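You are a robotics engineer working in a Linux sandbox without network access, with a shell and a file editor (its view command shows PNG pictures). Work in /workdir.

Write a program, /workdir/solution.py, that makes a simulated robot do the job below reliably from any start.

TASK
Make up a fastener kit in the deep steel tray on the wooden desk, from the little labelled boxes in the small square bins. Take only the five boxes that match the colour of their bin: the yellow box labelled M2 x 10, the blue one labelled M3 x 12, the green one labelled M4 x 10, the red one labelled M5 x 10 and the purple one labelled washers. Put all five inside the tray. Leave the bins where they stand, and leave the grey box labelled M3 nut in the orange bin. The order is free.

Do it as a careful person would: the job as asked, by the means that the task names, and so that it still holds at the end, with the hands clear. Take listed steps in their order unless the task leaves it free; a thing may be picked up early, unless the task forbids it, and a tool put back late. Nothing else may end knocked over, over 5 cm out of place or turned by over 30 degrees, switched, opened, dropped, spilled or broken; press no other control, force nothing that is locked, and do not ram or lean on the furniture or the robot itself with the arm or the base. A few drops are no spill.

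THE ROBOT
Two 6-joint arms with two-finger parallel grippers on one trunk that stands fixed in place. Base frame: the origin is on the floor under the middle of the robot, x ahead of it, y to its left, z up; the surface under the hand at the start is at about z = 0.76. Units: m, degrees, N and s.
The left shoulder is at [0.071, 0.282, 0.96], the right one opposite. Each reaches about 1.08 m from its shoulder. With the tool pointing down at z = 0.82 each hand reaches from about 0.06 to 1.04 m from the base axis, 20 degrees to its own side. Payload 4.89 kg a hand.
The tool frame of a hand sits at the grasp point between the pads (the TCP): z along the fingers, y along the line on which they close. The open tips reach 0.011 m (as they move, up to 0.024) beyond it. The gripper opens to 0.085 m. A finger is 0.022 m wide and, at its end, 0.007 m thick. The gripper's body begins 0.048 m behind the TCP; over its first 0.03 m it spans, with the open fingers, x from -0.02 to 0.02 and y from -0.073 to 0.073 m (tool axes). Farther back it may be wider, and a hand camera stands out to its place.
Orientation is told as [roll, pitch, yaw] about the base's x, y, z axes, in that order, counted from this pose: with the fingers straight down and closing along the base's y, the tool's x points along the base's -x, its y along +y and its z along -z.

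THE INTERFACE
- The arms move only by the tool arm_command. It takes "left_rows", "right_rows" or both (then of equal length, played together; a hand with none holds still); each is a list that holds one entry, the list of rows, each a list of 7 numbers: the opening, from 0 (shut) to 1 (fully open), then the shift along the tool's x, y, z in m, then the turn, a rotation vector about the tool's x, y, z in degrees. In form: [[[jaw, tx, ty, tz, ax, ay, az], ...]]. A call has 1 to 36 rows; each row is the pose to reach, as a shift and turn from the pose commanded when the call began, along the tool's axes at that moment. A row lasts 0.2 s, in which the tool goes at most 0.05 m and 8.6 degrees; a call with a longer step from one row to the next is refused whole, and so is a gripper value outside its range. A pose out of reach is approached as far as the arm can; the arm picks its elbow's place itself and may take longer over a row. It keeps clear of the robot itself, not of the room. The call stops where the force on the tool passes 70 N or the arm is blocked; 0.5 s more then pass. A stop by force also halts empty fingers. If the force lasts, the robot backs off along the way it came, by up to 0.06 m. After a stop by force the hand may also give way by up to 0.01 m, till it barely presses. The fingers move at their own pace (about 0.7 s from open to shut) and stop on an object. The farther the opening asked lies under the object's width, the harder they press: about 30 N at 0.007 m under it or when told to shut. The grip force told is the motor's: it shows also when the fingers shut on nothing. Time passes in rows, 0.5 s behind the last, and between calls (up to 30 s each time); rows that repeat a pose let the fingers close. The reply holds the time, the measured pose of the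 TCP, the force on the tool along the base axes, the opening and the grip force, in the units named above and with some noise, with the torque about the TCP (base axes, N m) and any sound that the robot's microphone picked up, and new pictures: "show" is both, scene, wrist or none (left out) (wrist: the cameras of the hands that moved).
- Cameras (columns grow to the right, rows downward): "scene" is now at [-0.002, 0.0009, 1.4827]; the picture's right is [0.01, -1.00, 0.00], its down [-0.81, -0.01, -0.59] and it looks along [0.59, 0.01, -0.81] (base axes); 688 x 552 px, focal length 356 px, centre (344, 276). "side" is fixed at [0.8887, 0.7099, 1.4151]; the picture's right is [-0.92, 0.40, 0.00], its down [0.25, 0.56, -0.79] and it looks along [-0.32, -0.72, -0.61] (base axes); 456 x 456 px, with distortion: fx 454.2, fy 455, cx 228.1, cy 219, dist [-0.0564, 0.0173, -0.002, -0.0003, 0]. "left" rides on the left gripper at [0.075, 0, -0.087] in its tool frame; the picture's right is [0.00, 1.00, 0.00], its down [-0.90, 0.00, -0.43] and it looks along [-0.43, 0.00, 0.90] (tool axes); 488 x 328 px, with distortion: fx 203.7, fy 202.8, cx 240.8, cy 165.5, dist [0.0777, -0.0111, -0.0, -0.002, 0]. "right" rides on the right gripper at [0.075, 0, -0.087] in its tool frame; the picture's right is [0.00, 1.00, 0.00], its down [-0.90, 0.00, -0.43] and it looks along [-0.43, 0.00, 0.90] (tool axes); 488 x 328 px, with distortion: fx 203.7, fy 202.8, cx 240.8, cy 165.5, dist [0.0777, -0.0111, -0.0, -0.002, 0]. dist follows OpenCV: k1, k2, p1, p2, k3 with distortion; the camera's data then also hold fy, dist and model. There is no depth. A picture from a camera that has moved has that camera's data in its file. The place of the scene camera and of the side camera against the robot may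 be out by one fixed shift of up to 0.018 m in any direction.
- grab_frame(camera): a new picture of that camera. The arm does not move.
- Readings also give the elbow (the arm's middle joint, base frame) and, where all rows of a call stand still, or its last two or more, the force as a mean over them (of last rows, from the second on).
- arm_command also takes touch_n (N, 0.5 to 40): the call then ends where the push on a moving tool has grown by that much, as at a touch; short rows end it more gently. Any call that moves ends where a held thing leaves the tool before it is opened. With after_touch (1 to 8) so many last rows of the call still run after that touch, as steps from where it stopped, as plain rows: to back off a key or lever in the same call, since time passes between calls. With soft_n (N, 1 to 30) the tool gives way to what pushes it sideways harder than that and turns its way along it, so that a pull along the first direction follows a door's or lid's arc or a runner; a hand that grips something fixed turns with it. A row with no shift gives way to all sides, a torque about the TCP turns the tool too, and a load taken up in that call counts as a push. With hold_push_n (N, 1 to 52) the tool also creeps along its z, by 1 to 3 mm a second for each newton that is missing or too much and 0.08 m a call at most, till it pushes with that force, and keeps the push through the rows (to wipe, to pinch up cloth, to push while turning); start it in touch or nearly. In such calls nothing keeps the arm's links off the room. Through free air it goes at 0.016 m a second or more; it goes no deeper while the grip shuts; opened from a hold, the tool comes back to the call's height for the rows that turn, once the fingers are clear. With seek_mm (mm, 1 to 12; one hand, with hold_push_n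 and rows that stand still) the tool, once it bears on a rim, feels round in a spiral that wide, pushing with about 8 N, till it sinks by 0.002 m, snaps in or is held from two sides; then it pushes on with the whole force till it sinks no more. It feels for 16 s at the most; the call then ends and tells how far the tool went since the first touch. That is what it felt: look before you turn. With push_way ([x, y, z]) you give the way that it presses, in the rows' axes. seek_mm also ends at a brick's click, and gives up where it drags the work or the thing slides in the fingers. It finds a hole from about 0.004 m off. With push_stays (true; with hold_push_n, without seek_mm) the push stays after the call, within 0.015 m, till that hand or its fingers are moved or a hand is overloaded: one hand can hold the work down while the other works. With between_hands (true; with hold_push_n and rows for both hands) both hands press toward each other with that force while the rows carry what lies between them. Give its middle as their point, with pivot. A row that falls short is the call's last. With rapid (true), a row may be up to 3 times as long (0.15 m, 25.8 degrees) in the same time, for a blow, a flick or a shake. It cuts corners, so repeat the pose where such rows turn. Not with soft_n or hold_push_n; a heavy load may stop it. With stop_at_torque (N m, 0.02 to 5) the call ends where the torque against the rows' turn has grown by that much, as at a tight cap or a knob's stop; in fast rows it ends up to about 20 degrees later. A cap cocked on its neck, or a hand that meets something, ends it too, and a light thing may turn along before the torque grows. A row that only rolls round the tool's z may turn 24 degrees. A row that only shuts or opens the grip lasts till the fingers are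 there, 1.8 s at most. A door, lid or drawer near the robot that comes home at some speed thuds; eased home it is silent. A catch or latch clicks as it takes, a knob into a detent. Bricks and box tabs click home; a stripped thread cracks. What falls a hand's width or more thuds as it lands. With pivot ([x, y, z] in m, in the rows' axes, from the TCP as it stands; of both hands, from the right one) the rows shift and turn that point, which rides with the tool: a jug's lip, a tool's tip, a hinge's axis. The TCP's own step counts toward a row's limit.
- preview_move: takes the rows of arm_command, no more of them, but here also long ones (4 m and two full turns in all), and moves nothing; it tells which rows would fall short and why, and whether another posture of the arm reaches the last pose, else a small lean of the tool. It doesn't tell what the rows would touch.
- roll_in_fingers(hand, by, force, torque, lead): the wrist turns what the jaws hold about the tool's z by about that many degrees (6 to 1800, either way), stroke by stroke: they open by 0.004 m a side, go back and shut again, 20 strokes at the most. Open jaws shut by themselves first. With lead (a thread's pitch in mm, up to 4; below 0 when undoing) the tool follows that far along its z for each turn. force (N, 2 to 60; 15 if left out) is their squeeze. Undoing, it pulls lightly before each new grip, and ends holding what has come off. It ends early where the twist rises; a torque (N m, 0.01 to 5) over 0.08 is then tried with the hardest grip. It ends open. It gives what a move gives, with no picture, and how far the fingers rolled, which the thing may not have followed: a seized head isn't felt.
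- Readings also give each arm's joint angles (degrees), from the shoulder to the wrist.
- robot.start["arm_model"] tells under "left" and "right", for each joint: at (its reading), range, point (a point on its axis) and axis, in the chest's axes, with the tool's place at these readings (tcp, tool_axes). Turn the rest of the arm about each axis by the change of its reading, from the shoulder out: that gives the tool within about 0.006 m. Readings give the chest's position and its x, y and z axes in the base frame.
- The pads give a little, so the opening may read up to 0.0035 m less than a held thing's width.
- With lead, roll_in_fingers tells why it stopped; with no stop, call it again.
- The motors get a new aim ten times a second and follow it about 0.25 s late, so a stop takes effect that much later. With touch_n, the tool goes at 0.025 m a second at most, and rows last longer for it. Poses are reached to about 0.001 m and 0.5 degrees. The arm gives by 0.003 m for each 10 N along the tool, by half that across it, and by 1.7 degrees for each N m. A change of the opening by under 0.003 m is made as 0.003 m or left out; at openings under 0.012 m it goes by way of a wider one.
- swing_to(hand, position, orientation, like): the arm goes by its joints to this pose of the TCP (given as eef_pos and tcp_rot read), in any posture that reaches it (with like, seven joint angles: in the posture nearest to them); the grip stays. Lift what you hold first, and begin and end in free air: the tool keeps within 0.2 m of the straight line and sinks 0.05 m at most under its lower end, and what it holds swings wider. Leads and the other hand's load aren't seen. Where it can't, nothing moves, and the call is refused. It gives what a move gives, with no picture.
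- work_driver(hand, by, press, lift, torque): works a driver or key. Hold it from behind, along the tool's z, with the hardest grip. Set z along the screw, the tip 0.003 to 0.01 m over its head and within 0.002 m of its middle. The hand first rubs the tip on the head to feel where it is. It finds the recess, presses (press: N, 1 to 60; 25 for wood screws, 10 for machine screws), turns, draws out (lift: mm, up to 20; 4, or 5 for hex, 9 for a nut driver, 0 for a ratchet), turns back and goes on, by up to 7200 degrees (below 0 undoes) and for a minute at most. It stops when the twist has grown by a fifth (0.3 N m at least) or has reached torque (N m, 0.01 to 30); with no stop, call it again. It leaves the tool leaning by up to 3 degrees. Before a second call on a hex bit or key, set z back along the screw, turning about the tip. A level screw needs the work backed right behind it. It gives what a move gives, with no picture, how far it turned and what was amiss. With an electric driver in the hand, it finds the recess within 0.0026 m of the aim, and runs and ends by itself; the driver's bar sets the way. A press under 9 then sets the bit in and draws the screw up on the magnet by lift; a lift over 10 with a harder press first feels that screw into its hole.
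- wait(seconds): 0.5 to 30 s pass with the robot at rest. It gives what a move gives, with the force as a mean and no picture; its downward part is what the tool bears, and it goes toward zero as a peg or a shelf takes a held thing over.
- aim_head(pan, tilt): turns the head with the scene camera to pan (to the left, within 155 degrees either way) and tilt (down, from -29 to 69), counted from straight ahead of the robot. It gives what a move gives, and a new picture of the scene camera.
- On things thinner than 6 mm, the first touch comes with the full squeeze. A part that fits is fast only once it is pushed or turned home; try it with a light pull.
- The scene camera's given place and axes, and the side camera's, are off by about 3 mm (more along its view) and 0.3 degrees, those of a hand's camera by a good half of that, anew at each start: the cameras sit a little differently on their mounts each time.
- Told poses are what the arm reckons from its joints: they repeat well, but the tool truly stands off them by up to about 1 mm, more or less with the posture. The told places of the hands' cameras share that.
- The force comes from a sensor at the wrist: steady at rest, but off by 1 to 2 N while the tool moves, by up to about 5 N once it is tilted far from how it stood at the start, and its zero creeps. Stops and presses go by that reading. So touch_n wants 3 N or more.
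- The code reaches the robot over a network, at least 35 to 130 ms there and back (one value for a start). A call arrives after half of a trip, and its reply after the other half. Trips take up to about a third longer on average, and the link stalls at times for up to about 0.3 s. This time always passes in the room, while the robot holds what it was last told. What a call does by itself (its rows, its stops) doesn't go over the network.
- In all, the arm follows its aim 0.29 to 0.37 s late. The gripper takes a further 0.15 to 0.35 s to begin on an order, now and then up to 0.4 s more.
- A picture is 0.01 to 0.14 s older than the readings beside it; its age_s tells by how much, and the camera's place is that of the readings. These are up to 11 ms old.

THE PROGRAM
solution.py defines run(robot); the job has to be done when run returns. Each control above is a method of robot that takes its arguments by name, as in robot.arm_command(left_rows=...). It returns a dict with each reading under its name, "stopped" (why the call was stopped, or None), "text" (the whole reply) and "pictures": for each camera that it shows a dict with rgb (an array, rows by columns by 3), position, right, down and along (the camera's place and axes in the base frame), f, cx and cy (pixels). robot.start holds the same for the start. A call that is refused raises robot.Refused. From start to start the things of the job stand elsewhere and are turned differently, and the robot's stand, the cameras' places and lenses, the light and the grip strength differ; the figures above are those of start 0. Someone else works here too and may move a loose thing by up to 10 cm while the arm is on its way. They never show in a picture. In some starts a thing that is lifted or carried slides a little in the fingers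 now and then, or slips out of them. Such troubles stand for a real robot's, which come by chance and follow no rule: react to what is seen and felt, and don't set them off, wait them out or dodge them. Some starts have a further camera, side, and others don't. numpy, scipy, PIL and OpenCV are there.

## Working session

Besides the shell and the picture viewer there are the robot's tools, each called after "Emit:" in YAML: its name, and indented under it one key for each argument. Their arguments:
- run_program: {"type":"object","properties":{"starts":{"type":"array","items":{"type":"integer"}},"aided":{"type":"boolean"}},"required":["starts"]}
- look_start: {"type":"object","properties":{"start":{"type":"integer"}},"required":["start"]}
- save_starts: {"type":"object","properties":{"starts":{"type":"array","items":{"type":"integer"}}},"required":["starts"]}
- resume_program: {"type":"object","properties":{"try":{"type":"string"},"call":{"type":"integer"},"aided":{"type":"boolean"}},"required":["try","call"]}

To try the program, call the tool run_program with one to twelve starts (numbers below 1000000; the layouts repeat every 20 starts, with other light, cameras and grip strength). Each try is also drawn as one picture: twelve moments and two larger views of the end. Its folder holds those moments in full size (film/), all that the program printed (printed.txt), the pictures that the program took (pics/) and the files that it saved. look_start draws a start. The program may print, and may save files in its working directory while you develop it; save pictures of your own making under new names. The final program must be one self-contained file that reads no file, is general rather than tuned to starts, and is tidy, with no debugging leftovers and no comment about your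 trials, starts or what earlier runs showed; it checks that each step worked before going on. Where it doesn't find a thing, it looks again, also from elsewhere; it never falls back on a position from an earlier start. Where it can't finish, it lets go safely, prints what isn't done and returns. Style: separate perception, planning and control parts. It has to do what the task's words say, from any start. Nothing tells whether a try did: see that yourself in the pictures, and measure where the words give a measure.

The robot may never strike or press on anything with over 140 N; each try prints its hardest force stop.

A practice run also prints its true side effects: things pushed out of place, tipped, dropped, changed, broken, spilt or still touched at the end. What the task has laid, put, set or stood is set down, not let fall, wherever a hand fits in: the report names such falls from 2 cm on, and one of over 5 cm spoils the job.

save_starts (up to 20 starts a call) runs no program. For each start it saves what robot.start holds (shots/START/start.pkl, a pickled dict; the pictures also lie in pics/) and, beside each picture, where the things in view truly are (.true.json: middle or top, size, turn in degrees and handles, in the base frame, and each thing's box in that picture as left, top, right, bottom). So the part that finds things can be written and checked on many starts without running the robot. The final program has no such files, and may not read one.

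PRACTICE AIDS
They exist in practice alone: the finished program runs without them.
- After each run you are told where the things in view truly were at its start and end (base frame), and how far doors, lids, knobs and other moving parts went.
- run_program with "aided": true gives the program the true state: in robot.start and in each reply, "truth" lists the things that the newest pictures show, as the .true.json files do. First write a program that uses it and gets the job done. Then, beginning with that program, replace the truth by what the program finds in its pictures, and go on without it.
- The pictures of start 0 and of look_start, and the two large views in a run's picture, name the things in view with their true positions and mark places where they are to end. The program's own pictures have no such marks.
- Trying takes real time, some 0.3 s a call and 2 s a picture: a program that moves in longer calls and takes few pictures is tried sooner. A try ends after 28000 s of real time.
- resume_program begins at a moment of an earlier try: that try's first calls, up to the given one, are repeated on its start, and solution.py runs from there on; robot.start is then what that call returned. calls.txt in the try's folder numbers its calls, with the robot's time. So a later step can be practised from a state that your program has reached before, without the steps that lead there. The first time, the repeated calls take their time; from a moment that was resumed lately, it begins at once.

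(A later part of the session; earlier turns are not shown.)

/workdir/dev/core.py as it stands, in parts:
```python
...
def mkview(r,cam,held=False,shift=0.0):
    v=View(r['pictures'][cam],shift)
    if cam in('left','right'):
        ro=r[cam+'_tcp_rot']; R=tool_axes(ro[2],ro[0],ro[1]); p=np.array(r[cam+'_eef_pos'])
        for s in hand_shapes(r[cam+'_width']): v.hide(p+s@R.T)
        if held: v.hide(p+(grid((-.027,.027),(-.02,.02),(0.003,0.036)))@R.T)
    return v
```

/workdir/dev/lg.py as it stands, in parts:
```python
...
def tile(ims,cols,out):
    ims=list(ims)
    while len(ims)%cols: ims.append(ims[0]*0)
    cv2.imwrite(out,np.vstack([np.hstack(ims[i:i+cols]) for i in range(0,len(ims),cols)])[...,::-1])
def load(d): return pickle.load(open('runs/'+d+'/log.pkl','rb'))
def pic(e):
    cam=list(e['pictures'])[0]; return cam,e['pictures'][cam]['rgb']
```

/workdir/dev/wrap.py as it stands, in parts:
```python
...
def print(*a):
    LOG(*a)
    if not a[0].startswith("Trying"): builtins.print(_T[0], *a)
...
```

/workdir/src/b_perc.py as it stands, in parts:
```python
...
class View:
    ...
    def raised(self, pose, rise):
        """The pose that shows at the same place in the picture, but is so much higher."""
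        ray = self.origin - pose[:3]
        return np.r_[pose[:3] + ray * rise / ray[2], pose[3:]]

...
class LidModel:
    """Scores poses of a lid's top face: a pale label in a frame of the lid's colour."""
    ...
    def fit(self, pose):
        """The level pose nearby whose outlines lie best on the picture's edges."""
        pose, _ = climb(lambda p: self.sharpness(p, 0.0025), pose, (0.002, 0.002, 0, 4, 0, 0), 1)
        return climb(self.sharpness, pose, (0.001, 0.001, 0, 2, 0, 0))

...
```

```bash
cd /workdir && cat src/b_perc.py
```

```text
# ---------------------------------------------------------------------------------------------
# Perception
# ---------------------------------------------------------------------------------------------

class View:
    """A picture with its camera model. Layers of it are NaN wherever the room is hidden."""

    def __init__(self, picture, camera_shift=0.0):
        self.rgb = np.asarray(picture["rgb"], np.float32) / 255
        self.origin = np.asarray(picture["position"], float) + camera_shift
        self.axes = np.array([picture["right"], picture["down"], picture["along"]], float)
        self.focal = np.array([picture["f"], picture.get("fy", picture["f"])])
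        self.middle = np.array([picture["cx"], picture["cy"]]) - 0.5
        self.dist = np.asarray(picture.get("dist", np.zeros(5)), float)
        self.hidden = np.zeros(self.rgb.shape[:2], bool)

    def project(self, points):
        x, y, depth = np.moveaxis((points - self.origin) @ self.axes.T, -1, 0)
        depth = np.maximum(depth, 1e-3)
        x, y = x / depth, y / depth
        k1, k2, p1, p2, k3 = self.dist
        r2 = np.minimum(x * x + y * y, 3.0)
        gain = 1 + r2 * (k1 + r2 * (k2 + r2 * k3))
        skew = np.clip(2 * (p1 * y + p2 * x), -0.1, 0.1)
        bent = np.stack([x * (gain + skew) + p2 * r2, y * (gain + skew) + p1 * r2], -1)
        return bent * self.focal + self.middle

    def raised(self, pose, rise):
        """The pose that shows at the same place in the picture, but is so much higher."""
        ray = self.origin - pose[:3]
        return np.r_[pose[:3] + ray * rise / ray[2], pose[3:]]

    def silhouette(self, points):
        hull = cv2.convexHull(np.clip(self.project(points), -5000, 5000).astype(np.int32))
        mask = np.zeros(self.hidden.shape, np.uint8)
        return cv2.fillConvexPoly(mask, hull, 1).astype(bool)

    def hide(self, points):
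        self.hidden |= self.silhouette(points)

    def hide_all_but(self, points):
        self.hidden |= ~self.silhouette(points)

    def sample(self, layer, points):
        """A layer's values where these points (rows by columns by 3) show."""
        pixels = self.project(points).astype(np.float32)
        return cv2.remap(layer, pixels, None, cv2.INTER_LINEAR, borderValue=(np.nan,) * 4)

    def _layer(self, values):
        values = values.astype(np.float32)
        values[self.hidden] = np.nan
        return values

    def colours(self):
        return self._layer(self.rgb)

    def tint(self, colour):
        """The saturation of what has this lid's hue."""
        hue, saturation, value = cv2.split(cv2.cvtColor(self.rgb, cv2.COLOR_RGB2HSV))
        off = np.abs(wrap(hue - LID_HUES[colour])) - HUE_SPREADS[colour]
        return self._layer(saturation * np.clip(1 - off / 6, 0, 1) * np.clip(value / 0.2, 0, 1))

    def paleness(self):
        return self._layer(self.rgb.min(-1))

    def warmth(self):
        """High on wood, near zero on steel."""
        excess = (self.rgb[..., 0] - self.rgb[..., 2]) / (self.rgb.max(-1) + 0.05)
        return self._layer(np.clip(excess, 0, 0.35))


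def hand_shapes(opening):
    """Convex parts that together enclose the gripper, as points in the tool frame."""
    inner = opening / 2 - 0.001
    tip = np.interp(opening, [0.04, 0.06, FULL_OPENING], [0.025, 0.021, 0.013])
    finger = grid((-0.0125, 0.0125), (inner, inner + 0.014), (-0.03, tip))
    links = [(inner, -0.015), (inner + 0.034, -0.022), (0.075, -0.055), (0.075, -0.08),
             (0.0, -0.08), (0.0, -0.045)]
    linkage = np.array([(x, y, z) for x in (-0.018, 0.018) for y, z in links])
    return [part * (1, side, 1) for part in (finger, linkage) for side in (1, -1)]


def seen_mean(values, least=0.5):
    """The mean over the last axis of what is in sight; NaN where too little of it is."""
    seen = np.isfinite(values)
    count = seen.sum(-1)
    mean = np.where(seen, values, 0).sum(-1) / np.maximum(count, 1)
    return np.where(count >= least * values.shape[-1], mean, np.nan)


def best_pose(score, poses):
    chunks = np.array_split(poses, 1 + len(poses) // 8000)
    scores = np.nan_to_num(np.concatenate([score(chunk) for chunk in chunks]), nan=-1.0)
    return poses[np.argmax(scores)], float(scores.max())


def climb(score, pose, steps, halvings=3):
    """Pattern search for the best pose nearby, in those coordinates that have a step."""
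    moves = grid(*[(0.0, -step, step) if step else (0.0,) for step in steps])
    value = -1.0
    for _ in range(40):
        better, value = best_pose(score, pose + moves)
        if np.array_equal(better, pose):
            if halvings == 0:
                break
            moves, halvings = moves / 2, halvings - 1
        pose = better
    return pose, value


def outline(half, grown, count, corner=0.002):
    """Points along the four sides of a level rectangle, moved outward by so much."""
    along = np.linspace(-1, 1, count)
    x, y = half
    sides = [np.c_[np.full(count, s * (x + grown)), along * (y - corner)] for s in (1, -1)]
    sides += [np.c_[along * (x - corner), np.full(count, s * (y + grown))] for s in (1, -1)]
    return at_height(np.vstack(sides), 0.0)


def step_across(view, layer, poses, half, band, count, corner=0.002):
    """By how much a layer is higher just inside a rectangle than just outside, point by point."""
    inside, outside = (view.sample(layer, place(poses, outline(half, grown, count, corner)))
                       for grown in (-band, band))
    return inside - outside


def edge_strength(steps, scale):
    return np.nan_to_num(np.tanh(steps / scale)).mean(-1)


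class LidModel:
    """Scores poses of a lid's top face: a pale label in a frame of the lid's colour."""

    FRAME = outline((BOX_SIZE[:2] / 2 + LABEL_HALF) / 2, 0.0, 5, corner=0.006)
    LABEL = at_height(grid(span(0.016, 0.008), (-0.005, 0.0, 0.005)), 0.0)

    def __init__(self, view, colour):
        self.view = view
        self.tint = view.tint(colour)
        self.paleness = view.paleness()
        self.colours = view.colours()

    def likeness(self, poses):
        frame, label = place(poses, self.FRAME), place(poses, self.LABEL)
        sides = seen_mean(self.view.sample(self.tint, frame).reshape(len(frame), 4, -1))
        sides = np.sort(sides, -1)
        framed = sides[:, :3] @ (0.4, 0.4, 0.2) - seen_mean(self.view.sample(self.tint, label))
        paler = (seen_mean(self.view.sample(self.paleness, label))
                 - seen_mean(self.view.sample(self.paleness, frame)))
        return np.minimum(framed, 2 * paler)

    def sharpness(self, poses, band=0.0012):
        def step(layer, half):
            return step_across(self.view, layer, poses, half, band, 8)

        rim = np.linalg.norm(step(self.colours, BOX_SIZE[:2] / 2), axis=-1)
        return (0.3 * edge_strength(step(self.paleness, LABEL_HALF), 0.3)
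                + 0.3 * edge_strength(-step(self.tint, LABEL_HALF), 0.3)
                + 0.4 * edge_strength(rim, 0.3))

    def coverage(self, poses):
        """How much of the colour in sight lies on the frame, rather than beside it."""
        points = grid(span(0.031, 0.002), span(0.024, 0.002))
        on_frame = (np.all(np.abs(points) < BOX_SIZE[:2] / 2, -1)
                    & np.any(np.abs(points) > LABEL_HALF, -1))
        tint = np.nan_to_num(self.view.sample(self.tint, place(poses, at_height(points, 0.0))))
        return np.clip(tint / 0.15 - 1, 0, 1) @ np.where(on_frame, 1, -1) / on_frame.sum()

    def fit(self, pose):
        """The level pose nearby whose outlines lie best on the picture's edges."""
        pose, _ = climb(lambda p: self.sharpness(p, 0.0025), pose, (0.002, 0.002, 0, 4, 0, 0), 1)
        return climb(self.sharpness, pose, (0.001, 0.001, 0, 2, 0, 0))

    def seeds(self, near, radius, z, step=0.002, count=4):
        """The likeliest places of a label: gaps in the lid's colour."""
        axis = span(radius + 0.03, step)
        plane = at_height(near + grid(axis, axis), z).reshape(len(axis), len(axis), 3)
        tint = self.view.sample(self.tint, plane)
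        disc = cv2.getStructuringElement(cv2.MORPH_ELLIPSE, (15, 15))
        gaps = cv2.morphologyEx(np.nan_to_num(tint), cv2.MORPH_BLACKHAT, disc) * np.isfinite(tint)
        gaps = cv2.GaussianBlur(gaps * np.nan_to_num(self.view.sample(self.paleness, plane)),
                                (0, 0), 3)
        peaks = np.argwhere((gaps == cv2.dilate(gaps, disc)) & (gaps > 0.01))
        return [plane[i, j] for i, j in sorted(peaks, key=lambda p: -gaps[p[0], p[1]])[:count]]


def find_box(view, colour, near, radius, floor_z=FLOOR_Z):
    """The box of this colour standing lid up within the radius of a place, or None."""
    lid = LidModel(view, colour)
    around = grid(span(0.009, 0.003), span(0.009, 0.003), [0], span(90, 15)[1:], [0], [0])
    best = None
    for seed in lid.seeds(near, radius, floor_z + BOX_SIZE[2]):
        pose, _ = best_pose(lid.likeness, around + np.r_[seed, 0, 0, 0])
        pose, likeness = climb(lid.likeness, pose, (0.002, 0.002, 0, 6, 0, 0), halvings=1)
        if likeness < 0.12 or np.linalg.norm(pose[:2] - near) > radius:
            continue
        for rise in (0.0, BOX_SIZE[2]):
            fitted, sharpness = lid.fit(view.raised(pose, rise))
            if best is None or sharpness > best.score:
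                best = Thing(fitted[:3] - (0, 0, BOX_SIZE[2] / 2), wrap(fitted[3], 180), BOX_SIZE,
                             sharpness)
                best.sharp = likeness
    return best


def find_tray(view, near, radius):
    """The tray within the radius of a place, by its grey rim against the wood, or None."""
    warmth, colours = view.warmth(), view.colours()

    def likeness(poses, band=0.007):
        steps = -step_across(view, warmth, poses, TRAY_HALF, band, 6, corner=0.016)
        sides = np.sort(np.nan_to_num(seen_mean(steps.reshape(len(poses), 4, -1), 0.3)), -1)
        return sides @ (0.2, 0.4, 0.2, 0.2) / 0.35

    def sharpness(poses, band=0.0015):
        cooler = -step_across(view, warmth, poses, TRAY_HALF, band, 24, corner=0.013)
        change = step_across(view, colours, poses, TRAY_HALF, band, 24, corner=0.013)
        return (0.7 * edge_strength(cooler, 0.2)
                + 0.3 * edge_strength(np.linalg.norm(change, axis=-1), 0.3))

    axis = span(radius, 0.01)
    places = near + grid(axis, axis)
    grey = seen_mean(view.sample(warmth, at_height(places[:, None] + corners((0.03, 0.03)),
                                                   TRAY_RIM_Z)), 0.25) < 0.25
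    if not grey.any():
        return None
    poses = np.c_[at_height(places[grey], TRAY_RIM_Z), np.zeros((grey.sum(), 3))]
    matches = [best_pose(likeness, poses + (0, 0, 0, yaw, 0, 0)) for yaw in range(-90, 90, 9)]
    fits = []
    for pose, _ in sorted(matches, key=lambda match: -match[1])[:8]:
        pose, _ = climb(lambda p: likeness(p, 0.004), pose, (0.004, 0.004, 0, 3, 0, 0), 1)
        pose, _ = climb(lambda p: sharpness(p, 0.003), pose, (0.002, 0.002, 0, 2, 0, 0), 1)
        fits.append(climb(sharpness, pose, (0.001, 0.001, 0, 1, 0, 0)))
    pose, sharp = max(fits, key=lambda fit: fit[1])
    score = float(likeness(pose[None])[0])
    height = TRAY_RIM_Z - DESK_Z
    tray = Thing(pose[:3] - (0, 0, height / 2), wrap(pose[3], 180), np.r_[2 * TRAY_HALF, height],
                 score)
    tray.sharp = sharp
    return tray


def find_bin(view, box):
    """The bin that this box stands in, or None."""
    colours = view.colours()
    tints = [view.tint(colour) for colour in LID_HUES]
    rim_half = np.full(2, (BIN_HALF + BIN_INNER_HALF) / 2)
    outer, inner = np.full(2, BIN_HALF), np.full(2, BIN_INNER_HALF)
    pose = np.r_[box.xy, BIN_RIM_Z, box.yaw, 0, 0]
    nearby = place(pose, at_height(grid(span(0.045, 0.005), span(0.045, 0.005)), 0.0))
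    tint = max(tints, key=lambda layer: np.nansum(view.sample(layer, nearby)))

    def rim_tint(poses):
        rim = view.sample(tint, place(poses, outline(rim_half, 0, 8, 0.006)))
        return seen_mean(np.minimum(rim / 0.3, 1), 0.4)

    def likeness(poses, band=0.003):
        # Each wall's outline is its rim or its foot, whichever is farther out in the picture.
        lowered = poses - (0, 0, BIN_RIM_Z - DESK_Z, 0, 0, 0)
        outlined = np.fmax(*(step_across(view, tint, p, outer, band, 8, 0.008)
                             for p in (poses, lowered)))
        opening = step_across(view, colours, poses, inner, band, 8, 0.008).mean(-1)
        return rim_tint(poses) * (edge_strength(outlined, 0.4) + edge_strength(-opening, 0.2)) / 2

    around = grid(span(0.021, 0.003), span(0.021, 0.003), [0], span(45, 5)[1:], [0], [0])
    pose, _ = best_pose(likeness, pose + around)
    pose, score = climb(lambda p: likeness(p, 0.0018), pose, (0.002, 0.002, 0, 2, 0, 0), 2)
    if score < 0.35:
        return None
    height = BIN_RIM_Z - DESK_Z
    return Thing(pose[:3] - (0, 0, height / 2), wrap(pose[3], 90), np.r_[2 * outer, height], score)


def find_lid_among(view, colour, places, yaw):
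    """Which of these places the middle of a level lid's top is at, or None if it isn't clear."""
    poses = np.c_[places, np.tile((yaw, 0, 0), (len(places), 1))]
    lid = LidModel(view, colour)
    pose, score = best_pose(lambda p: lid.coverage(p) + lid.sharpness(p), poses)
    DEBUG.append(score)
    return pose[:3] if score > 0.2 else None


DEBUG = []


def camera_shift(sightings):
    """How far a hand's camera sits off its told place, in the tool frame.

    Each sighting is (tool axes, told camera place, lid as found) of one and the same lid. The
    shift is the one that makes them agree best.
    """
    rows, found = [], []
    for axes, origin, lid in sightings:
        slope = (lid - origin)[:2] / (lid - origin)[2]
        rows.append(np.c_[np.eye(2), -np.c_[np.eye(2), -slope] @ axes])
        found.append(lid[:2])
    small = np.c_[np.zeros((3, 2)), 0.1 * np.eye(3)]
    rows, found = np.vstack(rows + [small]), np.concatenate(found + [np.zeros(3)])
    solution = np.linalg.lstsq(rows, found, rcond=None)[0]
    return solution[2:], float(np.abs(rows @ solution - found).max())
```

```bash
cd /workdir && cat src/c_plan.py src/d_ctl.py
```

```text
# ---------------------------------------------------------------------------------------------
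# Planning
# ---------------------------------------------------------------------------------------------

GRIP_PLAY = 0.006  # how much wider than a box the fingers stand around it
GRIP_HEIGHT = 0.026  # of the TCP over a held box's foot; the tips then stay just above that foot
WALL_PLAY = 0.0035  # left between a stowed box and the tray's walls
FINGERTIP_RANGE = np.array([0.054, 0.030])  # in the tray, with the fingers shut on a lid


@dataclass
class Arm:
    """What an arm can reach with the tool pointing down."""
    side: str
    sign: int

    @property
    def pivot(self):
        return np.array([0.06, 0.42 * self.sign])

    def reach(self, z):
        return 0.101 + np.sqrt(0.817 ** 2 - (z - 0.72) ** 2)

    def reaches(self, xy, z):
        return np.linalg.norm(np.asarray(xy) - self.pivot, axis=-1) <= self.reach(z)

    def nearest_reached(self, xy, z):
        out = np.asarray(xy) - self.pivot
        return self.pivot + out * min(1.0, self.reach(z) / np.linalg.norm(out))

    def yaws(self, yaw, period):
        """The wrist's yaws that equal this one but for the period, the handiest first."""
        options = wrap(yaw, period) + period * np.arange(-2, 3)
        return sorted(options[np.abs(options) <= 135], key=lambda y: abs(y - 60 * self.sign))


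ARMS = (Arm("left", 1), Arm("right", -1))


def gap(places, yaw, half, other):
    """The gap between a rectangle at each place and another thing; below 0 where they overlap."""
    axes = np.hstack([turn_2d(yaw), turn_2d(other.yaw)])
    extent = (np.asarray(half) @ np.abs(turn_2d(yaw).T @ axes)
              + other.size[:2] / 2 @ np.abs(turn_2d(other.yaw).T @ axes))
    return (np.abs((places - other.xy) @ axes) - extent).max(-1)


def least_gap(places, yaw, half, others):
    return np.min([np.ones(len(places))] + [gap(places, yaw, half, o) for o in others], axis=0)


def room_inside(places, yaw, half, container, inner_half):
    """The gap between a rectangle at each place and the walls around it."""
    extent = np.abs(turn_2d(yaw - container.yaw)) @ half
    return (inner_half - extent - np.abs(container.to_local(places))).min(-1)


def finger_half(size):
    return np.array([FINGER_HALF_WIDTH, (size[1] + GRIP_PLAY) / 2 + FINGER_THICKNESS])


def knuckle_half(size):
    return np.array([KNUCKLE_HALF_WIDTH, (size[1] + GRIP_PLAY) / 2 + KNUCKLE_THICKNESS])


def on_floor(box):
    return box.tilt == 0 and box.foot < FLOOR_Z + 0.008


def plan_set_down(tray, packed, size, arm, stacked=False):
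    """The roomiest place for a box of this size: on the tray's floor, or else on another box."""
    places = tray.to_base(grid(span(0.06, 0.002), span(0.036, 0.002)))
    bases = [box for box in packed if on_floor(box) and box.lid_up]
    foot = FLOOR_Z + stacked * BOX_SIZE[2]
    in_the_way = [box for box in packed if box.top > foot + 0.004]
    usable = arm.reaches(places, CARRY_Z)
    if stacked:
        # A box stands firm where each quarter of its foot rests on a lid.
        quarters = places[:, None] + corners((0.009, 0.009)) @ turn_2d(tray.yaw).T
        usable &= np.any([np.zeros(quarters.shape[:2], bool)]
                         + [box.covers(quarters, -0.002) for box in bases], axis=0).all(-1)
    best, best_merit = None, -np.inf
    for rank, yaw in enumerate(arm.yaws(tray.yaw, 90)):
        room = np.min([
            room_inside(places, yaw, size[:2] / 2, tray, TRAY_INNER_HALF),
            room_inside(places, yaw, knuckle_half(size) - (0, 0.01 * stacked), tray,
                        TRAY_INNER_HALF),
            least_gap(places, yaw, size[:2] / 2, in_the_way),
            least_gap(places, yaw, finger_half(size), in_the_way)], axis=0)
        merit = (np.minimum(room, 0.012) - 0.02 * np.linalg.norm(places - tray.xy, axis=1)
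                 - 0.0003 * rank)
        merit[~usable | (room < 0.0015)] = -np.inf
        if merit.max() > best_merit:
            best_merit = merit.max()
            best = Thing(np.r_[places[np.argmax(merit)], foot + size[2] / 2], yaw, size)
    return best


@dataclass
class Slide:
    """How to slide a box by its top: the fingertips' way over the desk, and the tool's yaw."""
    arm: Arm
    colour: str
    box: Thing
    way: np.ndarray
    yaw: float


def along_route(route):
    return np.vstack([np.linspace(a, b, 25) for a, b in zip(route, route[1:])])


def corner_routes(tray, box, others):
    """The clear routes of a box into a free corner, each with its least gap, in tray axes."""
    half = box.size[:2] / 2
    start = tray.to_local(box.xy)
    corner = TRAY_INNER_HALF - np.abs(turn_2d(box.yaw - tray.yaw)) @ half - WALL_PLAY
    if np.all(np.abs(start) > corner - 0.003):
        return
    gaps_now = [min(0.002, float(gap(box.xy, box.yaw, half, other))) for other in others]
    for u, v in corners(corner):
        for vias in ([], [(start[0], v)], [(u, start[1])], [(0, start[1]), (0, v)]):
            route = np.array([start, *vias, (u, v)])
            places = tray.to_base(along_route(route))
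            gaps = [gap(places, box.yaw, half, other) for other in others]
            if all(g.min() > min(now, 0) - 0.0015 and g[-1] > -0.0015
                   for g, now in zip(gaps, gaps_now)):
                yield route, min([0.002] + [g.min() for g in gaps])


def plan_slide(tray, packed, movable, arm):
    """The next slide that clears the middle of the tray, by this arm if it can; else None."""
    best, best_merit = None, -np.inf
    for colour in movable:
        box = packed[colour]
        others = [other for other in packed.values() if other is not box]
        burdened = any(not on_floor(o) and gap(box.xy, box.yaw, box.size[:2] / 2, o) < -0.004
                       for o in others)
        if burdened or not on_floor(box):
            continue
        for (route, room), (worker, idle) in itertools.product(corner_routes(tray, box, others),
                                                               (ARMS, ARMS[::-1])):
            # Near a wall the fingertips press beside the middle of the lid.
            beyond = route - np.clip(route, -FINGERTIP_RANGE, FINGERTIP_RANGE)
            offset = -beyond[0] - np.where(beyond[0] == 0, beyond[-1], 0)
            way = tray.to_base(np.clip(route + offset, -FINGERTIP_RANGE, FINGERTIP_RANGE))
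            if not (worker.reaches(way[0], HOVER_Z) and worker.reaches(way, TRAY_RIM_Z).all()):
                continue
            # Corners that the other arm reaches badly are taken first.
            merit = (100 * room + (worker is arm) + np.linalg.norm(way[-1] - idle.pivot)
                     - 0.5 * np.linalg.norm(np.diff(route, axis=0), axis=1).sum())
            if merit > best_merit:
                yaw = max(worker.yaws(tray.yaw, 90), key=lambda y: sight_line(tray, box, y))
                best, best_merit = Slide(worker, colour, box, way, yaw), merit
    return best


def sight_line(tray, box, yaw):
    """How well the hand's camera sees past the tray's wall to the lid under its fingertips."""
    to_camera = tool_axes(yaw)[:2, 0]
    room = room_inside(box.xy + 0.05 * to_camera, 0, np.zeros(2), tray, TRAY_INNER_HALF)
    lengthwise = abs(wrap(yaw - box.yaw, 180)) < 45
    return min(float(room), 0.0) + 0.001 * lengthwise


HOVER_Z = TRAY_RIM_Z + 0.05
CARRY_Z = TRAY_RIM_Z + 0.06


# ---------------------------------------------------------------------------------------------
# Control
# ---------------------------------------------------------------------------------------------

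PARK_Z = DESK_Z + 0.30
PRESS_N = 4


class Setback(Exception):
    """A step didn't work; the job goes on from a new look."""


class Slipped(Setback):
    """The box has left the fingers."""


class Hand:
    """One arm with its gripper and camera. The tool always points straight down."""

    def __init__(self, robot, arm):
        self.robot = robot
        self.arm = arm
        self.reply = robot.start
        self.opening = FULL_OPENING
        self.held_size = None
        self.camera_shift = np.zeros(3)
        self.calibrated = False

    def _reading(self, name):
        return self.reply[f"{self.arm.side}_{name}"]

    @property
    def position(self):
        return np.array(self._reading("eef_pos"))

    @property
    def yaw(self):
        return self._reading("tcp_rot")[2]

    @property
    def axes(self):
        roll, pitch, yaw = self._reading("tcp_rot")
        return tool_axes(yaw, roll, pitch)

    @property
    def width(self):
        return self._reading("width")

    def _command(self, position, yaw, step=0.045, dwell=0, **options):
        """One call along a straight line. Tells whether it was stopped on the way."""
        axes, start_yaw = self.axes, self.yaw
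        shift = axes.T @ (position - self.position)
        count = int(np.ceil(max(np.linalg.norm(shift) / step, abs(yaw - start_yaw) / 8, 1)))
        rows = []
        for part in np.arange(1, count + 1) / count:
            turn = axes.T @ tool_axes(start_yaw + (yaw - start_yaw) * part)
            rows.append([self.opening / FULL_OPENING, *(shift * part).tolist(),
                         *Rotation.from_matrix(turn).as_rotvec(degrees=True).tolist()])
        rows = (rows + [rows[-1]] * dwell)[:36]
        self.reply = self.robot.arm_command(**{f"{self.arm.side}_rows": [rows]}, **options)
        stopped = self.reply["stopped"] is not None
        if self.held_size is not None:
            if stopped and "touch_n" not in options:
                self.reply = self.robot.wait(seconds=0.5)
            if self.width < self.held_size[1] - 0.008:
                self.held_size = None
                raise Slipped("the box slipped out of the fingers")
        return stopped

    def move(self, position, yaw=None, **options):
        """Goes through free air to a pose, and checks that it got there."""
        position = np.asarray(position, float)
        yaw = self.yaw if yaw is None else yaw
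        for _ in range(3):
            if self._command(position, yaw, **options):
                raise Setback(f"the {self.arm.side} arm was stopped: {self.reply['stopped']}")
            if np.linalg.norm(self.position - position) < 0.002 and abs(self.yaw - yaw) < 1.5:
                return
        raise Setback(f"the {self.arm.side} arm did not reach its aim")

    def rise(self, z=None):
        """Straight up, till the fingers and what they hold are clear of the things below."""
        z = z or (HOVER_Z if self.held_size is None else CARRY_Z)
        for level in (TRAY_RIM_Z + 0.01, z):
            if self.position[2] < level - 0.002 and (level == z or not self._reaches_up(z)):
                self.move(np.r_[self.arm.nearest_reached(self.position[:2], level), level])

    def _reaches_up(self, z):
        return np.linalg.norm(self.arm.nearest_reached(self.position[:2], z)
                              - self.position[:2]) < 0.002

    def travel(self, xy, z, yaw, opening=None):
        """Over the things to a place, or as near to it as the arm reaches."""
        self.rise()
        if opening is not None:
            self.opening = opening
        self.move(np.r_[self.arm.nearest_reached(xy, z), z], yaw, dwell=1)

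    def park(self):
        place = np.array([0.58, 0.40 * self.arm.sign])
        if np.linalg.norm(self.position - np.r_[place, PARK_Z]) > 0.01:
            self.travel(place, PARK_Z, 0.0)

    def set_opening(self, opening):
        self.opening = opening
        self._command(self.position, self.yaw, dwell=2)

    def feel_down(self, xy, z, force):
        """Slowly down to a height. Tells whether it touched something on the way."""
        return self._command(np.r_[xy, z], self.yaw, step=0.02, touch_n=force)

    def press_along(self, way):
        """Keeps a light press on what the fingertips touch and draws it along a way."""
        for xy in way:
            if self._command(np.r_[xy, self.position[2]], self.yaw, step=0.008, dwell=1,
                             hold_push_n=PRESS_N):
                raise Setback(f"a slide was stopped: {self.reply['stopped']}")

    def look(self, past_load=True):
        """A new picture. The gripper is masked in it, and with past_load also the held box."""
        picture = self.robot.grab_frame(camera=self.arm.side)["pictures"][self.arm.side]
        view = View(picture, self.axes @ self.camera_shift)
        shapes = hand_shapes(self.width)
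        if past_load and self.held_size is not None:
            x, y, _ = self.held_size / 2 + 0.002
            shapes.append(grid((-x, x), (-y, y),
                               (GRIP_HEIGHT - self.held_size[2], GRIP_HEIGHT + 0.012)))
        for shape in shapes:
            view.hide(self.position + shape @ self.axes.T)
        return view
```

```bash
cd /workdir && cat src/e_job.py dev/wrap.py dev/core.py dev/lg.py dev/sum.py
```

```text
# ---------------------------------------------------------------------------------------------
# The job
# ---------------------------------------------------------------------------------------------

WORK_AREA = (np.array([0.70, 0.0]), 0.55)  # middle and radius of what the arms reach on the desk
MOVED_RADIUS = 0.12  # how far a thing may be from where it was last seen


class Kit:
    def __init__(self, robot):
        self.robot = robot
        self.hands = {arm.side: Hand(robot, arm) for arm in ARMS}
        self.hand = None  # the one that is out over the desk
        self.tray = None
        self.last_seen = {}  # colour: box, wherever it is
        self.packed = {}  # colour: box, as of the last look into the tray
        self.slides = dict.fromkeys(LID_HUES, 0)
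        self.taken_from = None

    def missing(self):
        return [colour for colour in LID_HUES if colour not in self.packed]

    def make(self):
        self.survey()
        for _ in range(30):
            try:
                if self.hand is not None:
                    self.inspect_tray()
                if not self.missing():
                    return
                slide = self.next_slide()
                if slide is not None:
                    self.slides[slide.colour] += 1
                    self.slide(slide)
                else:
                    self.fetch(self.next_colour())
            except Setback as setback:
                print(f"Trying again: {setback}.")
                self.let_go()

    def next_slide(self):
        if not self.packed:
            return None
        movable = [colour for colour in self.packed if self.slides[colour] < 5]
        return plan_slide(self.tray, self.packed, movable, self.hand.arm)

    def next_colour(self):
        """From left to right, so that the arms take turns only once."""
        return max(self.missing(), key=lambda colour: (
            self.last_seen[colour].xy @ (-0.7, 1) if colour in self.last_seen else -np.inf))

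    def use(self, arm):
        hand = self.hands[arm.side]
        if self.hand not in (None, hand):
            self.hand.park()
        self.hand = hand
        return hand

    def use_for(self, thing):
        return self.use(min(ARMS, key=lambda arm: np.linalg.norm(thing.xy - arm.pivot)))

    # Looking

    def overviews(self):
        """Pictures of the desk, each from somewhere else."""
        for hand in self.hands.values():
            hand.park()
        yield View(self.robot.grab_frame(camera="scene")["pictures"]["scene"])
        for (y, yaw), arm in itertools.product(((0.22, 0), (0.04, 90), (0.36, -90)), ARMS):
            hand = self.use(arm)
            hand.travel((0.72, y * arm.sign), PARK_Z, yaw * arm.sign)
            yield hand.look()
        self.hand.park()
        for pan in (0, 25, -25):
            yield View(self.robot.aim_head(pan=pan, tilt=42)["pictures"]["scene"])

    def survey(self):
        for view in self.overviews():
            self.tray = self.tray or find_tray(view, *WORK_AREA)
            for colour in LID_HUES:
                box = self.last_seen.get(colour) or find_box(view, colour, *WORK_AREA)
                if box is not None:
                    self.last_seen[colour] = box
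            if self.tray is not None and len(self.last_seen) == len(LID_HUES):
                return

    def look_at_tray(self, z, yaw):
        hand = self.hand
        for _ in range(3):
            hand.travel(self.tray.xy - 0.045 * tool_axes(yaw)[:2, 0], z, yaw)
            view = hand.look()
            tray = find_tray(view, self.tray.xy, MOVED_RADIUS)
            if tray is None:
                return None
            settled = (tray.distance_to(self.tray) < 0.015
                       and abs(wrap(tray.yaw - self.tray.yaw, 180)) < 15)
            self.tray = tray
            if settled:
                return view
            yaw = hand.arm.yaws(tray.yaw + 90, 180)[0]
        return None

    def inspect_tray(self):
        """Finds the tray anew, and the boxes in it."""
        yaw = self.hand.arm.yaws(self.tray.yaw + 90, 180)[0]
        view = self.look_at_tray(TRAY_RIM_Z + 0.115, yaw)
        if view is None:
            raise Setback("the tray is not where it was")
        view.hide_all_but(at_height(self.tray.to_base(corners(TRAY_HALF)), TRAY_RIM_Z))
        self.packed = {}
        for colour in LID_HUES:
            box = find_box(view, colour, self.tray.xy, 0.09)
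            if box is not None and self.tray.covers(box.xy):
                self.packed[colour] = self.last_seen[colour] = box

    def calibrate(self, colour, box):
        """Finds how the hand's camera sits, from views of one box from different sides."""
        hand = self.hand
        yaw = hand.arm.yaws(box.yaw, 180)[0]
        yaw = float(np.clip(yaw, -135, 135)) if abs(yaw) > 45 else 90.0 * hand.arm.sign
        opposite = yaw - np.copysign(180, yaw)
        sightings = []
        for turn, aside in ((opposite, 0.0), (yaw, 0.08), (yaw, -0.08), (yaw, 0.0)):
            hand.travel(box.xy + aside * tool_axes(turn)[:2, 1], HOVER_Z + 0.02, turn)
            view = hand.look()
            seen = find_box(view, colour, box.xy, 0.04)
            if seen is not None:
                sightings.append((hand.axes, view.origin, np.r_[seen.xy, seen.top]))
        if len(sightings) == 4:
            shift, misfit = camera_shift(sightings)
            if misfit < 0.0015 and np.abs(shift).max() < 0.008:
                hand.camera_shift, hand.calibrated = shift, True
            LOG("calib", hand.arm.side, (shift * 1e3).round(1), round(misfit * 1e3, 2))

    def hover_over(self, colour):
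        """Brings a hand right over a box. Gives the box and the picture that shows it."""
        box = self.last_seen.get(colour)
        if box is None:
            raise Setback(f"the {colour} box was not found")
        hand = self.use_for(box)
        z = HOVER_Z + 0.08
        for _ in range(6):
            yaw = hand.arm.yaws(box.yaw, 180)[0]
            hand.travel(box.xy, z, yaw, box.size[1] + GRIP_PLAY)
            view = hand.look()
            seen = find_box(view, colour, box.xy, MOVED_RADIUS)
            if seen is None:
                raise Setback(f"the {colour} box is not where it was")
            aimed = (z == HOVER_Z and np.linalg.norm(seen.xy - hand.position[:2]) < 0.008
                     and abs(wrap(seen.yaw - hand.yaw, 180)) < 8)
            self.last_seen[colour] = box = seen
            if aimed and hand.calibrated:
                return box, view
            if not hand.calibrated:
                self.calibrate(colour, box)
            z = HOVER_Z
        raise Setback(f"the {colour} box could not be measured")

    # Handling

    def fetch(self, colour):
        box, view = self.hover_over(colour)
        bin_ = find_bin(view, box)
        LOG("bin", colour, None if bin_ is None else
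            (room_inside(box.xy, box.yaw, finger_half(box.size), bin_, BIN_INNER_HALF) * 1e3).round(1))
        self.pick_up(colour, box)
        self.put_in_tray(colour)

    def pick_up(self, colour, box):
        hand = self.hand
        yaw = hand.yaw + wrap(box.yaw - hand.yaw, 180)
        hand.move(np.r_[box.xy, max(box.top, BIN_RIM_Z) + TIP_LENGTH + 0.008], yaw, dwell=1)
        seen = find_box(hand.look(), colour, box.xy, MOVED_RADIUS)
        if seen is None or seen.distance_to(box) > 0.002:
            raise Setback(f"the {colour} box has moved")
        grip_z = box.foot + GRIP_HEIGHT
        hand.feel_down(seen.xy, grip_z, 5)
        if hand.position[2] > grip_z + 0.003:
            raise Setback(f"the fingers met something beside the {colour} box")
        hand.set_opening(0.0)
        if not -0.004 < hand.width - box.size[1] < 0.002:
            hand.set_opening(box.size[1] + GRIP_PLAY)
            raise Setback(f"the grip on the {colour} box failed")
        hand.held_size = box.size
        self.taken_from = Thing(np.r_[hand.position[:2], box.centre[2]], hand.yaw, box.size)
        hand.rise()

    def put_in_tray(self, colour):
        hand = self.hand
        for _ in range(3):
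            self.inspect_tray()
            place = plan_set_down(self.tray, self.packed.values(), hand.held_size, hand.arm)
            if place is None and self.next_slide() is None:
                place = plan_set_down(self.tray, self.packed.values(), hand.held_size, hand.arm,
                                      stacked=True)
            if place is None:
                break
            if self.set_down(colour, place):
                return
        raise Setback(f"there was no room for the {colour} box")

    def set_down(self, colour, place):
        """Lowers the held box and lets go, but only if it then stands on what was expected."""
        hand = self.hand
        hand.travel(place.xy, CARRY_Z, place.yaw)
        grip_z = place.foot + GRIP_HEIGHT
        touched = hand.feel_down(place.xy, grip_z - 0.005, 4)
        high = hand.position[2] - grip_z
        heights = place.top + np.arange(-0.006, max(high, 0) + 0.003, 0.0005)
        lid = find_lid_among(hand.look(past_load=False), colour,
                             np.array([(*hand.position[:2], z) for z in heights]), hand.yaw)
        LOG("set", colour, touched, round(high * 1e3, 1), None if lid is None else round((lid[2] - place.top) * 1e3, 1), round(DEBUG[-1], 2))
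        if high > 0.006:
            # Either the box has slid down in the fingers, or something is in the way.
            if high > 0.02 or (lid is not None and lid[2] > place.top + 0.006):
                hand.rise()
                return False
        hand.held_size = None
        hand.set_opening(place.size[1] + GRIP_PLAY)
        self.last_seen[colour] = place
        hand.rise()
        return True

    def slide(self, slide):
        hand, box = self.use(slide.arm), slide.box
        hand.travel(slide.way[0], HOVER_Z, slide.yaw, 0.0)
        touch_z = box.top + TIP_LENGTH
        hand.feel_down(slide.way[0], touch_z - 0.005, 3)
        if abs(hand.position[2] - touch_z) > 0.003:
            raise Setback(f"the fingertips did not meet the {slide.colour} box")
        places = at_height(box.xy + grid(span(0.024, 0.001), span(0.024, 0.001)), box.top)
        lid = find_lid_among(hand.look(), slide.colour, places, box.yaw)
        LOG("slide", slide.colour, round((hand.position[2] - touch_z) * 1e3, 1), None if lid is None else ((lid[:2] - box.xy) * 1e3).round(1), round(DEBUG[-1], 2))
        if lid is None or np.linalg.norm(lid[:2] - box.xy) > 0.004:
            raise Setback(f"the {slide.colour} box has moved")
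        hand.press_along(slide.way)
        hand.rise()

    def let_go(self):
        """Leaves the working hand empty and clear; a held box goes back where it came from."""
        hand = self.hand
        if hand is None:
            return
        if hand.held_size is not None:
            place = self.taken_from
            hand.travel(place.xy, CARRY_Z, place.yaw)
            hand.feel_down(place.xy, place.foot + GRIP_HEIGHT - 0.005, 4)
            hand.held_size = None
            hand.set_opening(place.size[1] + GRIP_PLAY)
        hand.rise()

    def withdraw(self):
        self.let_go()
        for hand in self.hands.values():
            hand.park()


def run(robot):
    kit = Kit(robot)
    kit.make()
    kit.withdraw()
    if kit.missing():
        print("Not done: not in the tray are the boxes in", ", ".join(kit.missing()) + ".")
    else:
        print("All five boxes are in the tray.")


# ---- development wrapper (not part of the final program) ----
import builtins, pickle, traceback
_F = open('detail.txt', 'w')
_T = [0.0]; _TR = [[]]
def LOG(*a):
    builtins.print(_T[0], *a, file=_F, flush=True)
def print(*a):
    LOG(*a)
    if not a[0].startswith("Trying"): builtins.print(_T[0], *a)
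class _Spy:
    def __init__(s, r):
        s._r = r; s.start = r.start; s.Refused = r.Refused; s.log = []; s.truth = r.start.get('truth'); s.last = r.start
    def __getattr__(s, n):
        f = getattr(s._r, n)
        def call(**k):
            L = f(**k); _T[0] = L.get('time_s', _T[0])
            if L.get('stopped') and 'changed by as much' not in L['stopped']: LOG('STOPPED', L['stopped'])
            if 'truth' in L: _TR[0] = L['truth']
            if 'left_eef_pos' in L: s.last = L
            if L.get('pictures'):
                st = traceback.extract_stack(limit=6)
                e = {a: b for a, b in {**s.last, **L}.items() if a != 'text'}
                e['where'] = [x.name for x in st[:-1]]
                K = _K[0]
                if K: e['shift'] = {h: K.hands[h].camera_shift.copy() for h in K.hands}; e['held'] = None if K.hand is None else K.hand.held_size
                s.log.append(e)
            return L
        return call
_K = [None]
_init = Kit.__init__
def _init2(self, robot):
    _init(self, robot); _K[0] = self
Kit.__init__ = _init2
_insp = Kit.inspect_tray
def _insp2(self, *a, **k):
    out = _insp(self, *a, **k)
    T = self.tray; tr = _TR[0]
    def err(x, names):
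        c = [t for t in tr if t['name'] in names]
        if not c: return ''
        t = min(c, key=lambda t: np.linalg.norm(x.centre - t['centre']))
        return 'e%s' % (((x.centre - t['centre']) * 1e3).round().astype(int).tolist(),)
    LOG('tray', T.xy.round(4), round(T.yaw, 1), err(T, ['ultrasonic tank']), 's%.2f/%.2f' % (T.score, getattr(T, 'sharp', 0)), '|',
        *['%s %s %.0f z%.0f%s s%.2f/%.2f %s;' % (c[0], (T.to_local(b.xy) * 1e3).round().astype(int).tolist(), wrap(b.yaw - T.yaw - 90, 180), (b.foot - FLOOR_Z) * 1e3, '' if b.lid_up and not b.tilt else ' ODD%.0f' % b.tilt, b.score, getattr(b, 'sharp', 0), err(b, ['screw box', 'washer box'])) for c, b in self.packed.items()])
    return out
Kit.inspect_tray = _insp2
_run = run
def run(robot):
    spy = _Spy(robot)
    try:
        _run(spy)
    finally:
        pickle.dump(spy.log, open('log.pkl', 'wb'))
import glob
exec(''.join(open(f).read() for f in sorted(glob.glob('/workdir/src/[a-c]_*.py'))))
def mkview(r,cam,held=False,shift=0.0):
    v=View(r['pictures'][cam],shift)
    if cam in('left','right'):
        ro=r[cam+'_tcp_rot']; R=tool_axes(ro[2],ro[0],ro[1]); p=np.array(r[cam+'_eef_pos'])
        for s in hand_shapes(r[cam+'_width']): v.hide(p+s@R.T)
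        if held: v.hide(p+(grid((-.027,.027),(-.02,.02),(0.003,0.036)))@R.T)
    return v
import pickle,glob,cv2,numpy as np
def logs(pat='runs/00[45]_start*'):
    for d in sorted(glob.glob(pat),key=lambda d:(d[:8],int(d.split('start')[1]))):
        yield d,pickle.load(open(d+'/log.pkl','rb'))
def tile(ims,cols,out):
    ims=list(ims)
    while len(ims)%cols: ims.append(ims[0]*0)
    cv2.imwrite(out,np.vstack([np.hstack(ims[i:i+cols]) for i in range(0,len(ims),cols)])[...,::-1])
def load(d): return pickle.load(open('runs/'+d+'/log.pkl','rb'))
def pic(e):
    cam=list(e['pictures'])[0]; return cam,e['pictures'][cam]['rgb']
import sys,glob,re
for d in sorted(glob.glob('/workdir/runs/%s_start*'%sys.argv[1]),key=lambda d:int(d.split('start')[1])):
    L=open(d+'/detail.txt').read().splitlines()
    ev=[];prev=None
    for l in L:
        if 'Trying' in l or 'STOPPED' in l or 'NOTE' in l:
            m=l.split(' ',1)[1].replace('Trying again: ','').replace('the ','')
            if m!=prev: ev.append(l.split('.')[0]+' '+m)
            prev=m
    sets=[l.split()[4] for l in L if ' set ' in l]
    errs=[abs(int(x)) for l in L if ' tray ' in l for m in re.findall(r'e\[(.*?)\]',l) for x in m.split(',')]
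    cal=[l.split(' ',3)[3] for l in L if ' calib ' in l]
    print(d.split('start')[1],L[-1][:60],'| slid',sets,'| maxerr',max(errs or [0]),'| cal',len(cal),max([float(c.split()[-1]) for c in cal] or [0]),'|',' '.join(ev)[:600])
```

```bash
cd /workdir && python dev/sum.py 010 | cut -c1-420; ls runs | tr '\n' ' '; cat dev/e3.py dev/e2.py; df -h . | tail -1
```

```text
17 256.0 All five boxes are in the tray. | slid ['0.2', '0.0', '0.4', '0.0', '0.2'] | maxerr 24 | cal 2 0.71 | 150 fingertips did not meet green box.
18 386.0 Not done: not in the tray are the boxes in purple. | slid ['0.0', '0.3', '-0.4', '-0.1'] | maxerr 24 | cal 2 0.29 | 65 blue box could not be measured. 74 blue box has moved. 220 STOPPED stopped in row 6 (right hand): held thing left tool; commanded pose is now measured one 221 box slipped out of fingers. 254 purple box is not where it was.
19 211.3 All five boxes are in the tray. | slid ['0.2', '-0.1', '0.3', '4.9', '0.6'] | maxerr 2 | cal 2 0.21 | 
22 476.6 All five boxes are in the tray. | slid ['-0.2', '0.3', '0.3', '0.2', '0.0'] | maxerr 1 | cal 4 15.64 | 59 yellow box has moved. 98 fingertips did not meet yellow box. 126 blue box has moved. 143 blue box could not be measured. 156 blue box has moved. 187 blue box could not be measured. 199 blue box has moved. 227 blue box could not be measured. 239 blue box has moved. 283 blue box could not be measured. 294 
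23 764.1 All five boxes are in the tray. | slid ['-0.1', '2.5', '0.3', '1.3', '0.2'] | maxerr 24 | cal 27 19.15 | 111 yellow box could not be measured. 476 fingers met something beside yellow box. 524 blue box has moved. 548 fingers met something beside blue box.
24 478.5 All five boxes are in the tray. | slid ['0.1', '0.3', '-0.1', '-0.1', '-0.2'] | maxerr 24 | cal 2 0.36 | 66 blue box has moved. 113 blue box could not be measured. 123 blue box has moved. 272 grip on blue box failed. 305 blue box has moved.
26 239.2 All five boxes are in the tray. | slid ['0.5', '0.5', '0.2', '-0.2', '0.6'] | maxerr 1 | cal 2 0.56 | 185 red box has moved.
27 264.3 All five boxes are in the tray. | slid ['0.6', '0.8', '-0.2', '0.1', '0.1'] | maxerr 24 | cal 2 0.25 | 60 blue box has moved. 100 fingertips did not meet blue box.
28 322.6 Not done: not in the tray are the boxes in yellow, blu | slid [] | maxerr 1 | cal 1 0.13 | 29 STOPPED stopped in row 3 (left hand): held thing left tool; commanded pose is now measured one 30 box slipped out of fingers. 39 fingers met something beside yellow box.
29 261.1 All five boxes are in the tray. | slid ['0.5', '0.5', '0.0', '-0.1', '0.4'] | maxerr 2 | cal 2 0.53 | 63 blue box could not be measured. 77 grip on blue box failed.
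30 241.7 All five boxes are in the tray. | slid ['-0.2', '-0.2', '0.2', '-0.1', '-0.3'] | maxerr 1 | cal 2 0.46 | 
31 260.0 All five boxes are in the tray. | slid ['-0.4', '0.1', '2.0', '-0.3', '0.4'] | maxerr 24 | cal 2 0.27 | 29 STOPPED stopped in row 3 (left hand): held thing left tool; commanded pose is now measured one 30 box slipped out of fingers. 204 red box has moved.
002_start0 003_start0 004_start1 004_start2 004_start3 004_start4 004_start5 004_start6 005_start10 005_start11 005_start12 005_start13 005_start14 005_start15 005_start16 005_start7 005_start8 005_start9 006_start1 006_start5 007_start1 007_start5 008_start0 008_start12 009_start0 009_start12 010_start17 010_start18 010_start19 010_start22 010_start23 010_start24 010_start26 010_start27 010_start28 010_start29 010_start30 010_start31 import sys,time,pickle,json; sys.path.insert(0,'dev')
from lg import *; from core import *
np.set_printoptions(precision=1,suppress=True,linewidth=200)
t0=time.time()
for s in range(20):
    r=pickle.load(open(f'shots/{s}/start.pkl','rb'))
    tr=[t for cam in('scene','left','right') for t in json.load(open(f'shots/{s}/pics/000_{cam}.true.json'))['things']]
    bx={tuple(t['centre']):t for t in tr if t['name'] in('screw box','washer box')}
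    W=dict(zip(['red','purple','green','yellow','blue'],sorted(bx.values(),key=lambda t:(round(t['centre'][1],2),t['centre'][0]))))
    W['tray']=[t for t in tr if t['name']=='ultrasonic tank'][0]
    out=''
    for cam in('scene','left','right'):
        v=mkview(r,cam); out+=' |'+cam[0]
        for c in ['tray']+list(LID_HUES):
            b=find_tray(v,np.array([0.75,0]),0.4) if c=='tray' else find_box(v,c,np.array([0.7,0]),0.55)
            if b is None: out+='   -   '; continue
            e=np.linalg.norm(b.xy-W[c]['centre'][:2])*1e3
            out+=f" {b.score*100:2.0f}/{e:<2.0f} " if e<40 else f" {b.score*100:2.0f}!!! "
    print(f'{s:2}',out)
print(time.time()-t0)
import sys,time,pickle; sys.path.insert(0,'dev')
from lg import *; from core import *
np.set_printoptions(precision=1,suppress=True,linewidth=200)
t0=time.time()
rng=np.random.default_rng(0)
ALL={}
for d,L in logs():
    B={}
    for tag,r in L:
        if tag[:4]=='look':
            c=tag.split()[1]; cam=list(r['pictures'])[0]; t=r['world'][c]
            if np.linalg.norm(np.array(t['centre'][:2])-r[cam+'_eef_pos'][:2])>0.01 or t['tilt']>3: continue
            b=find_box(mkview(r,cam),c,np.array(t['centre'][:2]),0.11)
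            B.setdefault(cam,[]).append(tool_axes(r[cam+'_tcp_rot'][2]).T@(b.centre-t['centre']))
    B={k:np.mean(v,0) for k,v in B.items()}
    pickle.dump(B,open(d+'/bias.pkl','wb'))
    E={}
    for tag,r in L:
        if tag in('trayview','pushed','hover'):
            cam=list(r['pictures'])[0]; R=tool_axes(r[cam+'_tcp_rot'][2]); t=r['world']['tray']
            if np.linalg.norm(np.array(t['centre'][:2])-r[cam+'_eef_pos'][:2])>0.12: continue
            v=mkview(r,cam,r['held'],-R@B[cam])
            T=find_tray(v,np.array(t['centre'][:2])+rng.uniform(-.02,.02,2),0.11 if tag!='hover' else 0.03)
            e=R.T@(T.centre-t['centre'])
            row=[e[0]*1e3,e[1]*1e3,wrap(T.yaw-t['yaw'],180),T.score*10,T.sharp*10]
            E.setdefault(tag=='hover',[]).append(row)
    print(d[5:],' | '.join(f"{k} mean{np.mean(v,0)[:2]} max{np.abs(v).max(0)[:3]} {np.min(v,0)[3:]}" for k,v in sorted(E.items())))
print(time.time()-t0)
/dev/vda        252G  3.2G   78G   4% /
```

```bash
cd /workdir && cat > dev/v6.py <<'E'
import sys; sys.path.insert(0,'dev')
from lg import *; from core import *
L=load('010_start23')
ims=[]
for i,e in enumerate(L[:9]):
    cam,im=pic(e)
    if cam=='scene': continue
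    v=mkview(e,cam)
    t=[t for t in e['truth'] if t['name']=='screw box']
    t=min(t,key=lambda t:np.linalg.norm(np.array(t['centre'][:2])-(.68,.24)))
    lid=LidModel(v,'yellow')
    p=np.r_[t['centre'],t['yaw'],0,0]; p[2]+=.012
    print(i,e['where'][-2:],[round(lid.fit(v.raised(p,r))[1],2) for r in (0,.006,.012,.024)],np.round(t['centre'],3),t['yaw'])
    ims.append(im)
tile(ims[:4],2,'/tmp/a.png')
print(L[1]['truth'][0])
E
python dev/v6.py
```

```text
1 ['overviews', 'look'] [0.52, 0.53, 0.53, 0.49] [0.73  0.24  0.776] -90.0
2 ['look_at_tray', 'look'] [0.68, 0.69, 0.66, 0.61] [0.73  0.24  0.776] -90.0
3 ['hover_over', 'look'] [0.5, 0.5, 0.47, 0.53] [0.73  0.24  0.776] -90.0
4 ['calibrate', 'look'] [0.72, 0.74, 0.68, 0.57] [0.73  0.24  0.776] -90.0
5 ['calibrate', 'look'] [0.56, 0.57, 0.48, 0.52] [0.73  0.24  0.776] -90.0
6 ['calibrate', 'look'] [0.8, 0.78, 0.67, 0.65] [0.73  0.24  0.776] -90.0
7 ['calibrate', 'look'] [0.76, 0.76, 0.65, 0.58] [0.73  0.24  0.776] -90.0
8 ['hover_over', 'look'] [0.54, 0.55, 0.48, 0.52] [0.73  0.24  0.776] -90.0
{'name': 'screw box', 'centre': [0.73, 0.24, 0.776], 'size': [0.052, 0.038, 0.024], 'yaw': -90.0, 'tilt': 0, 'foot_top_z': [0.764, 0.788]}
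```

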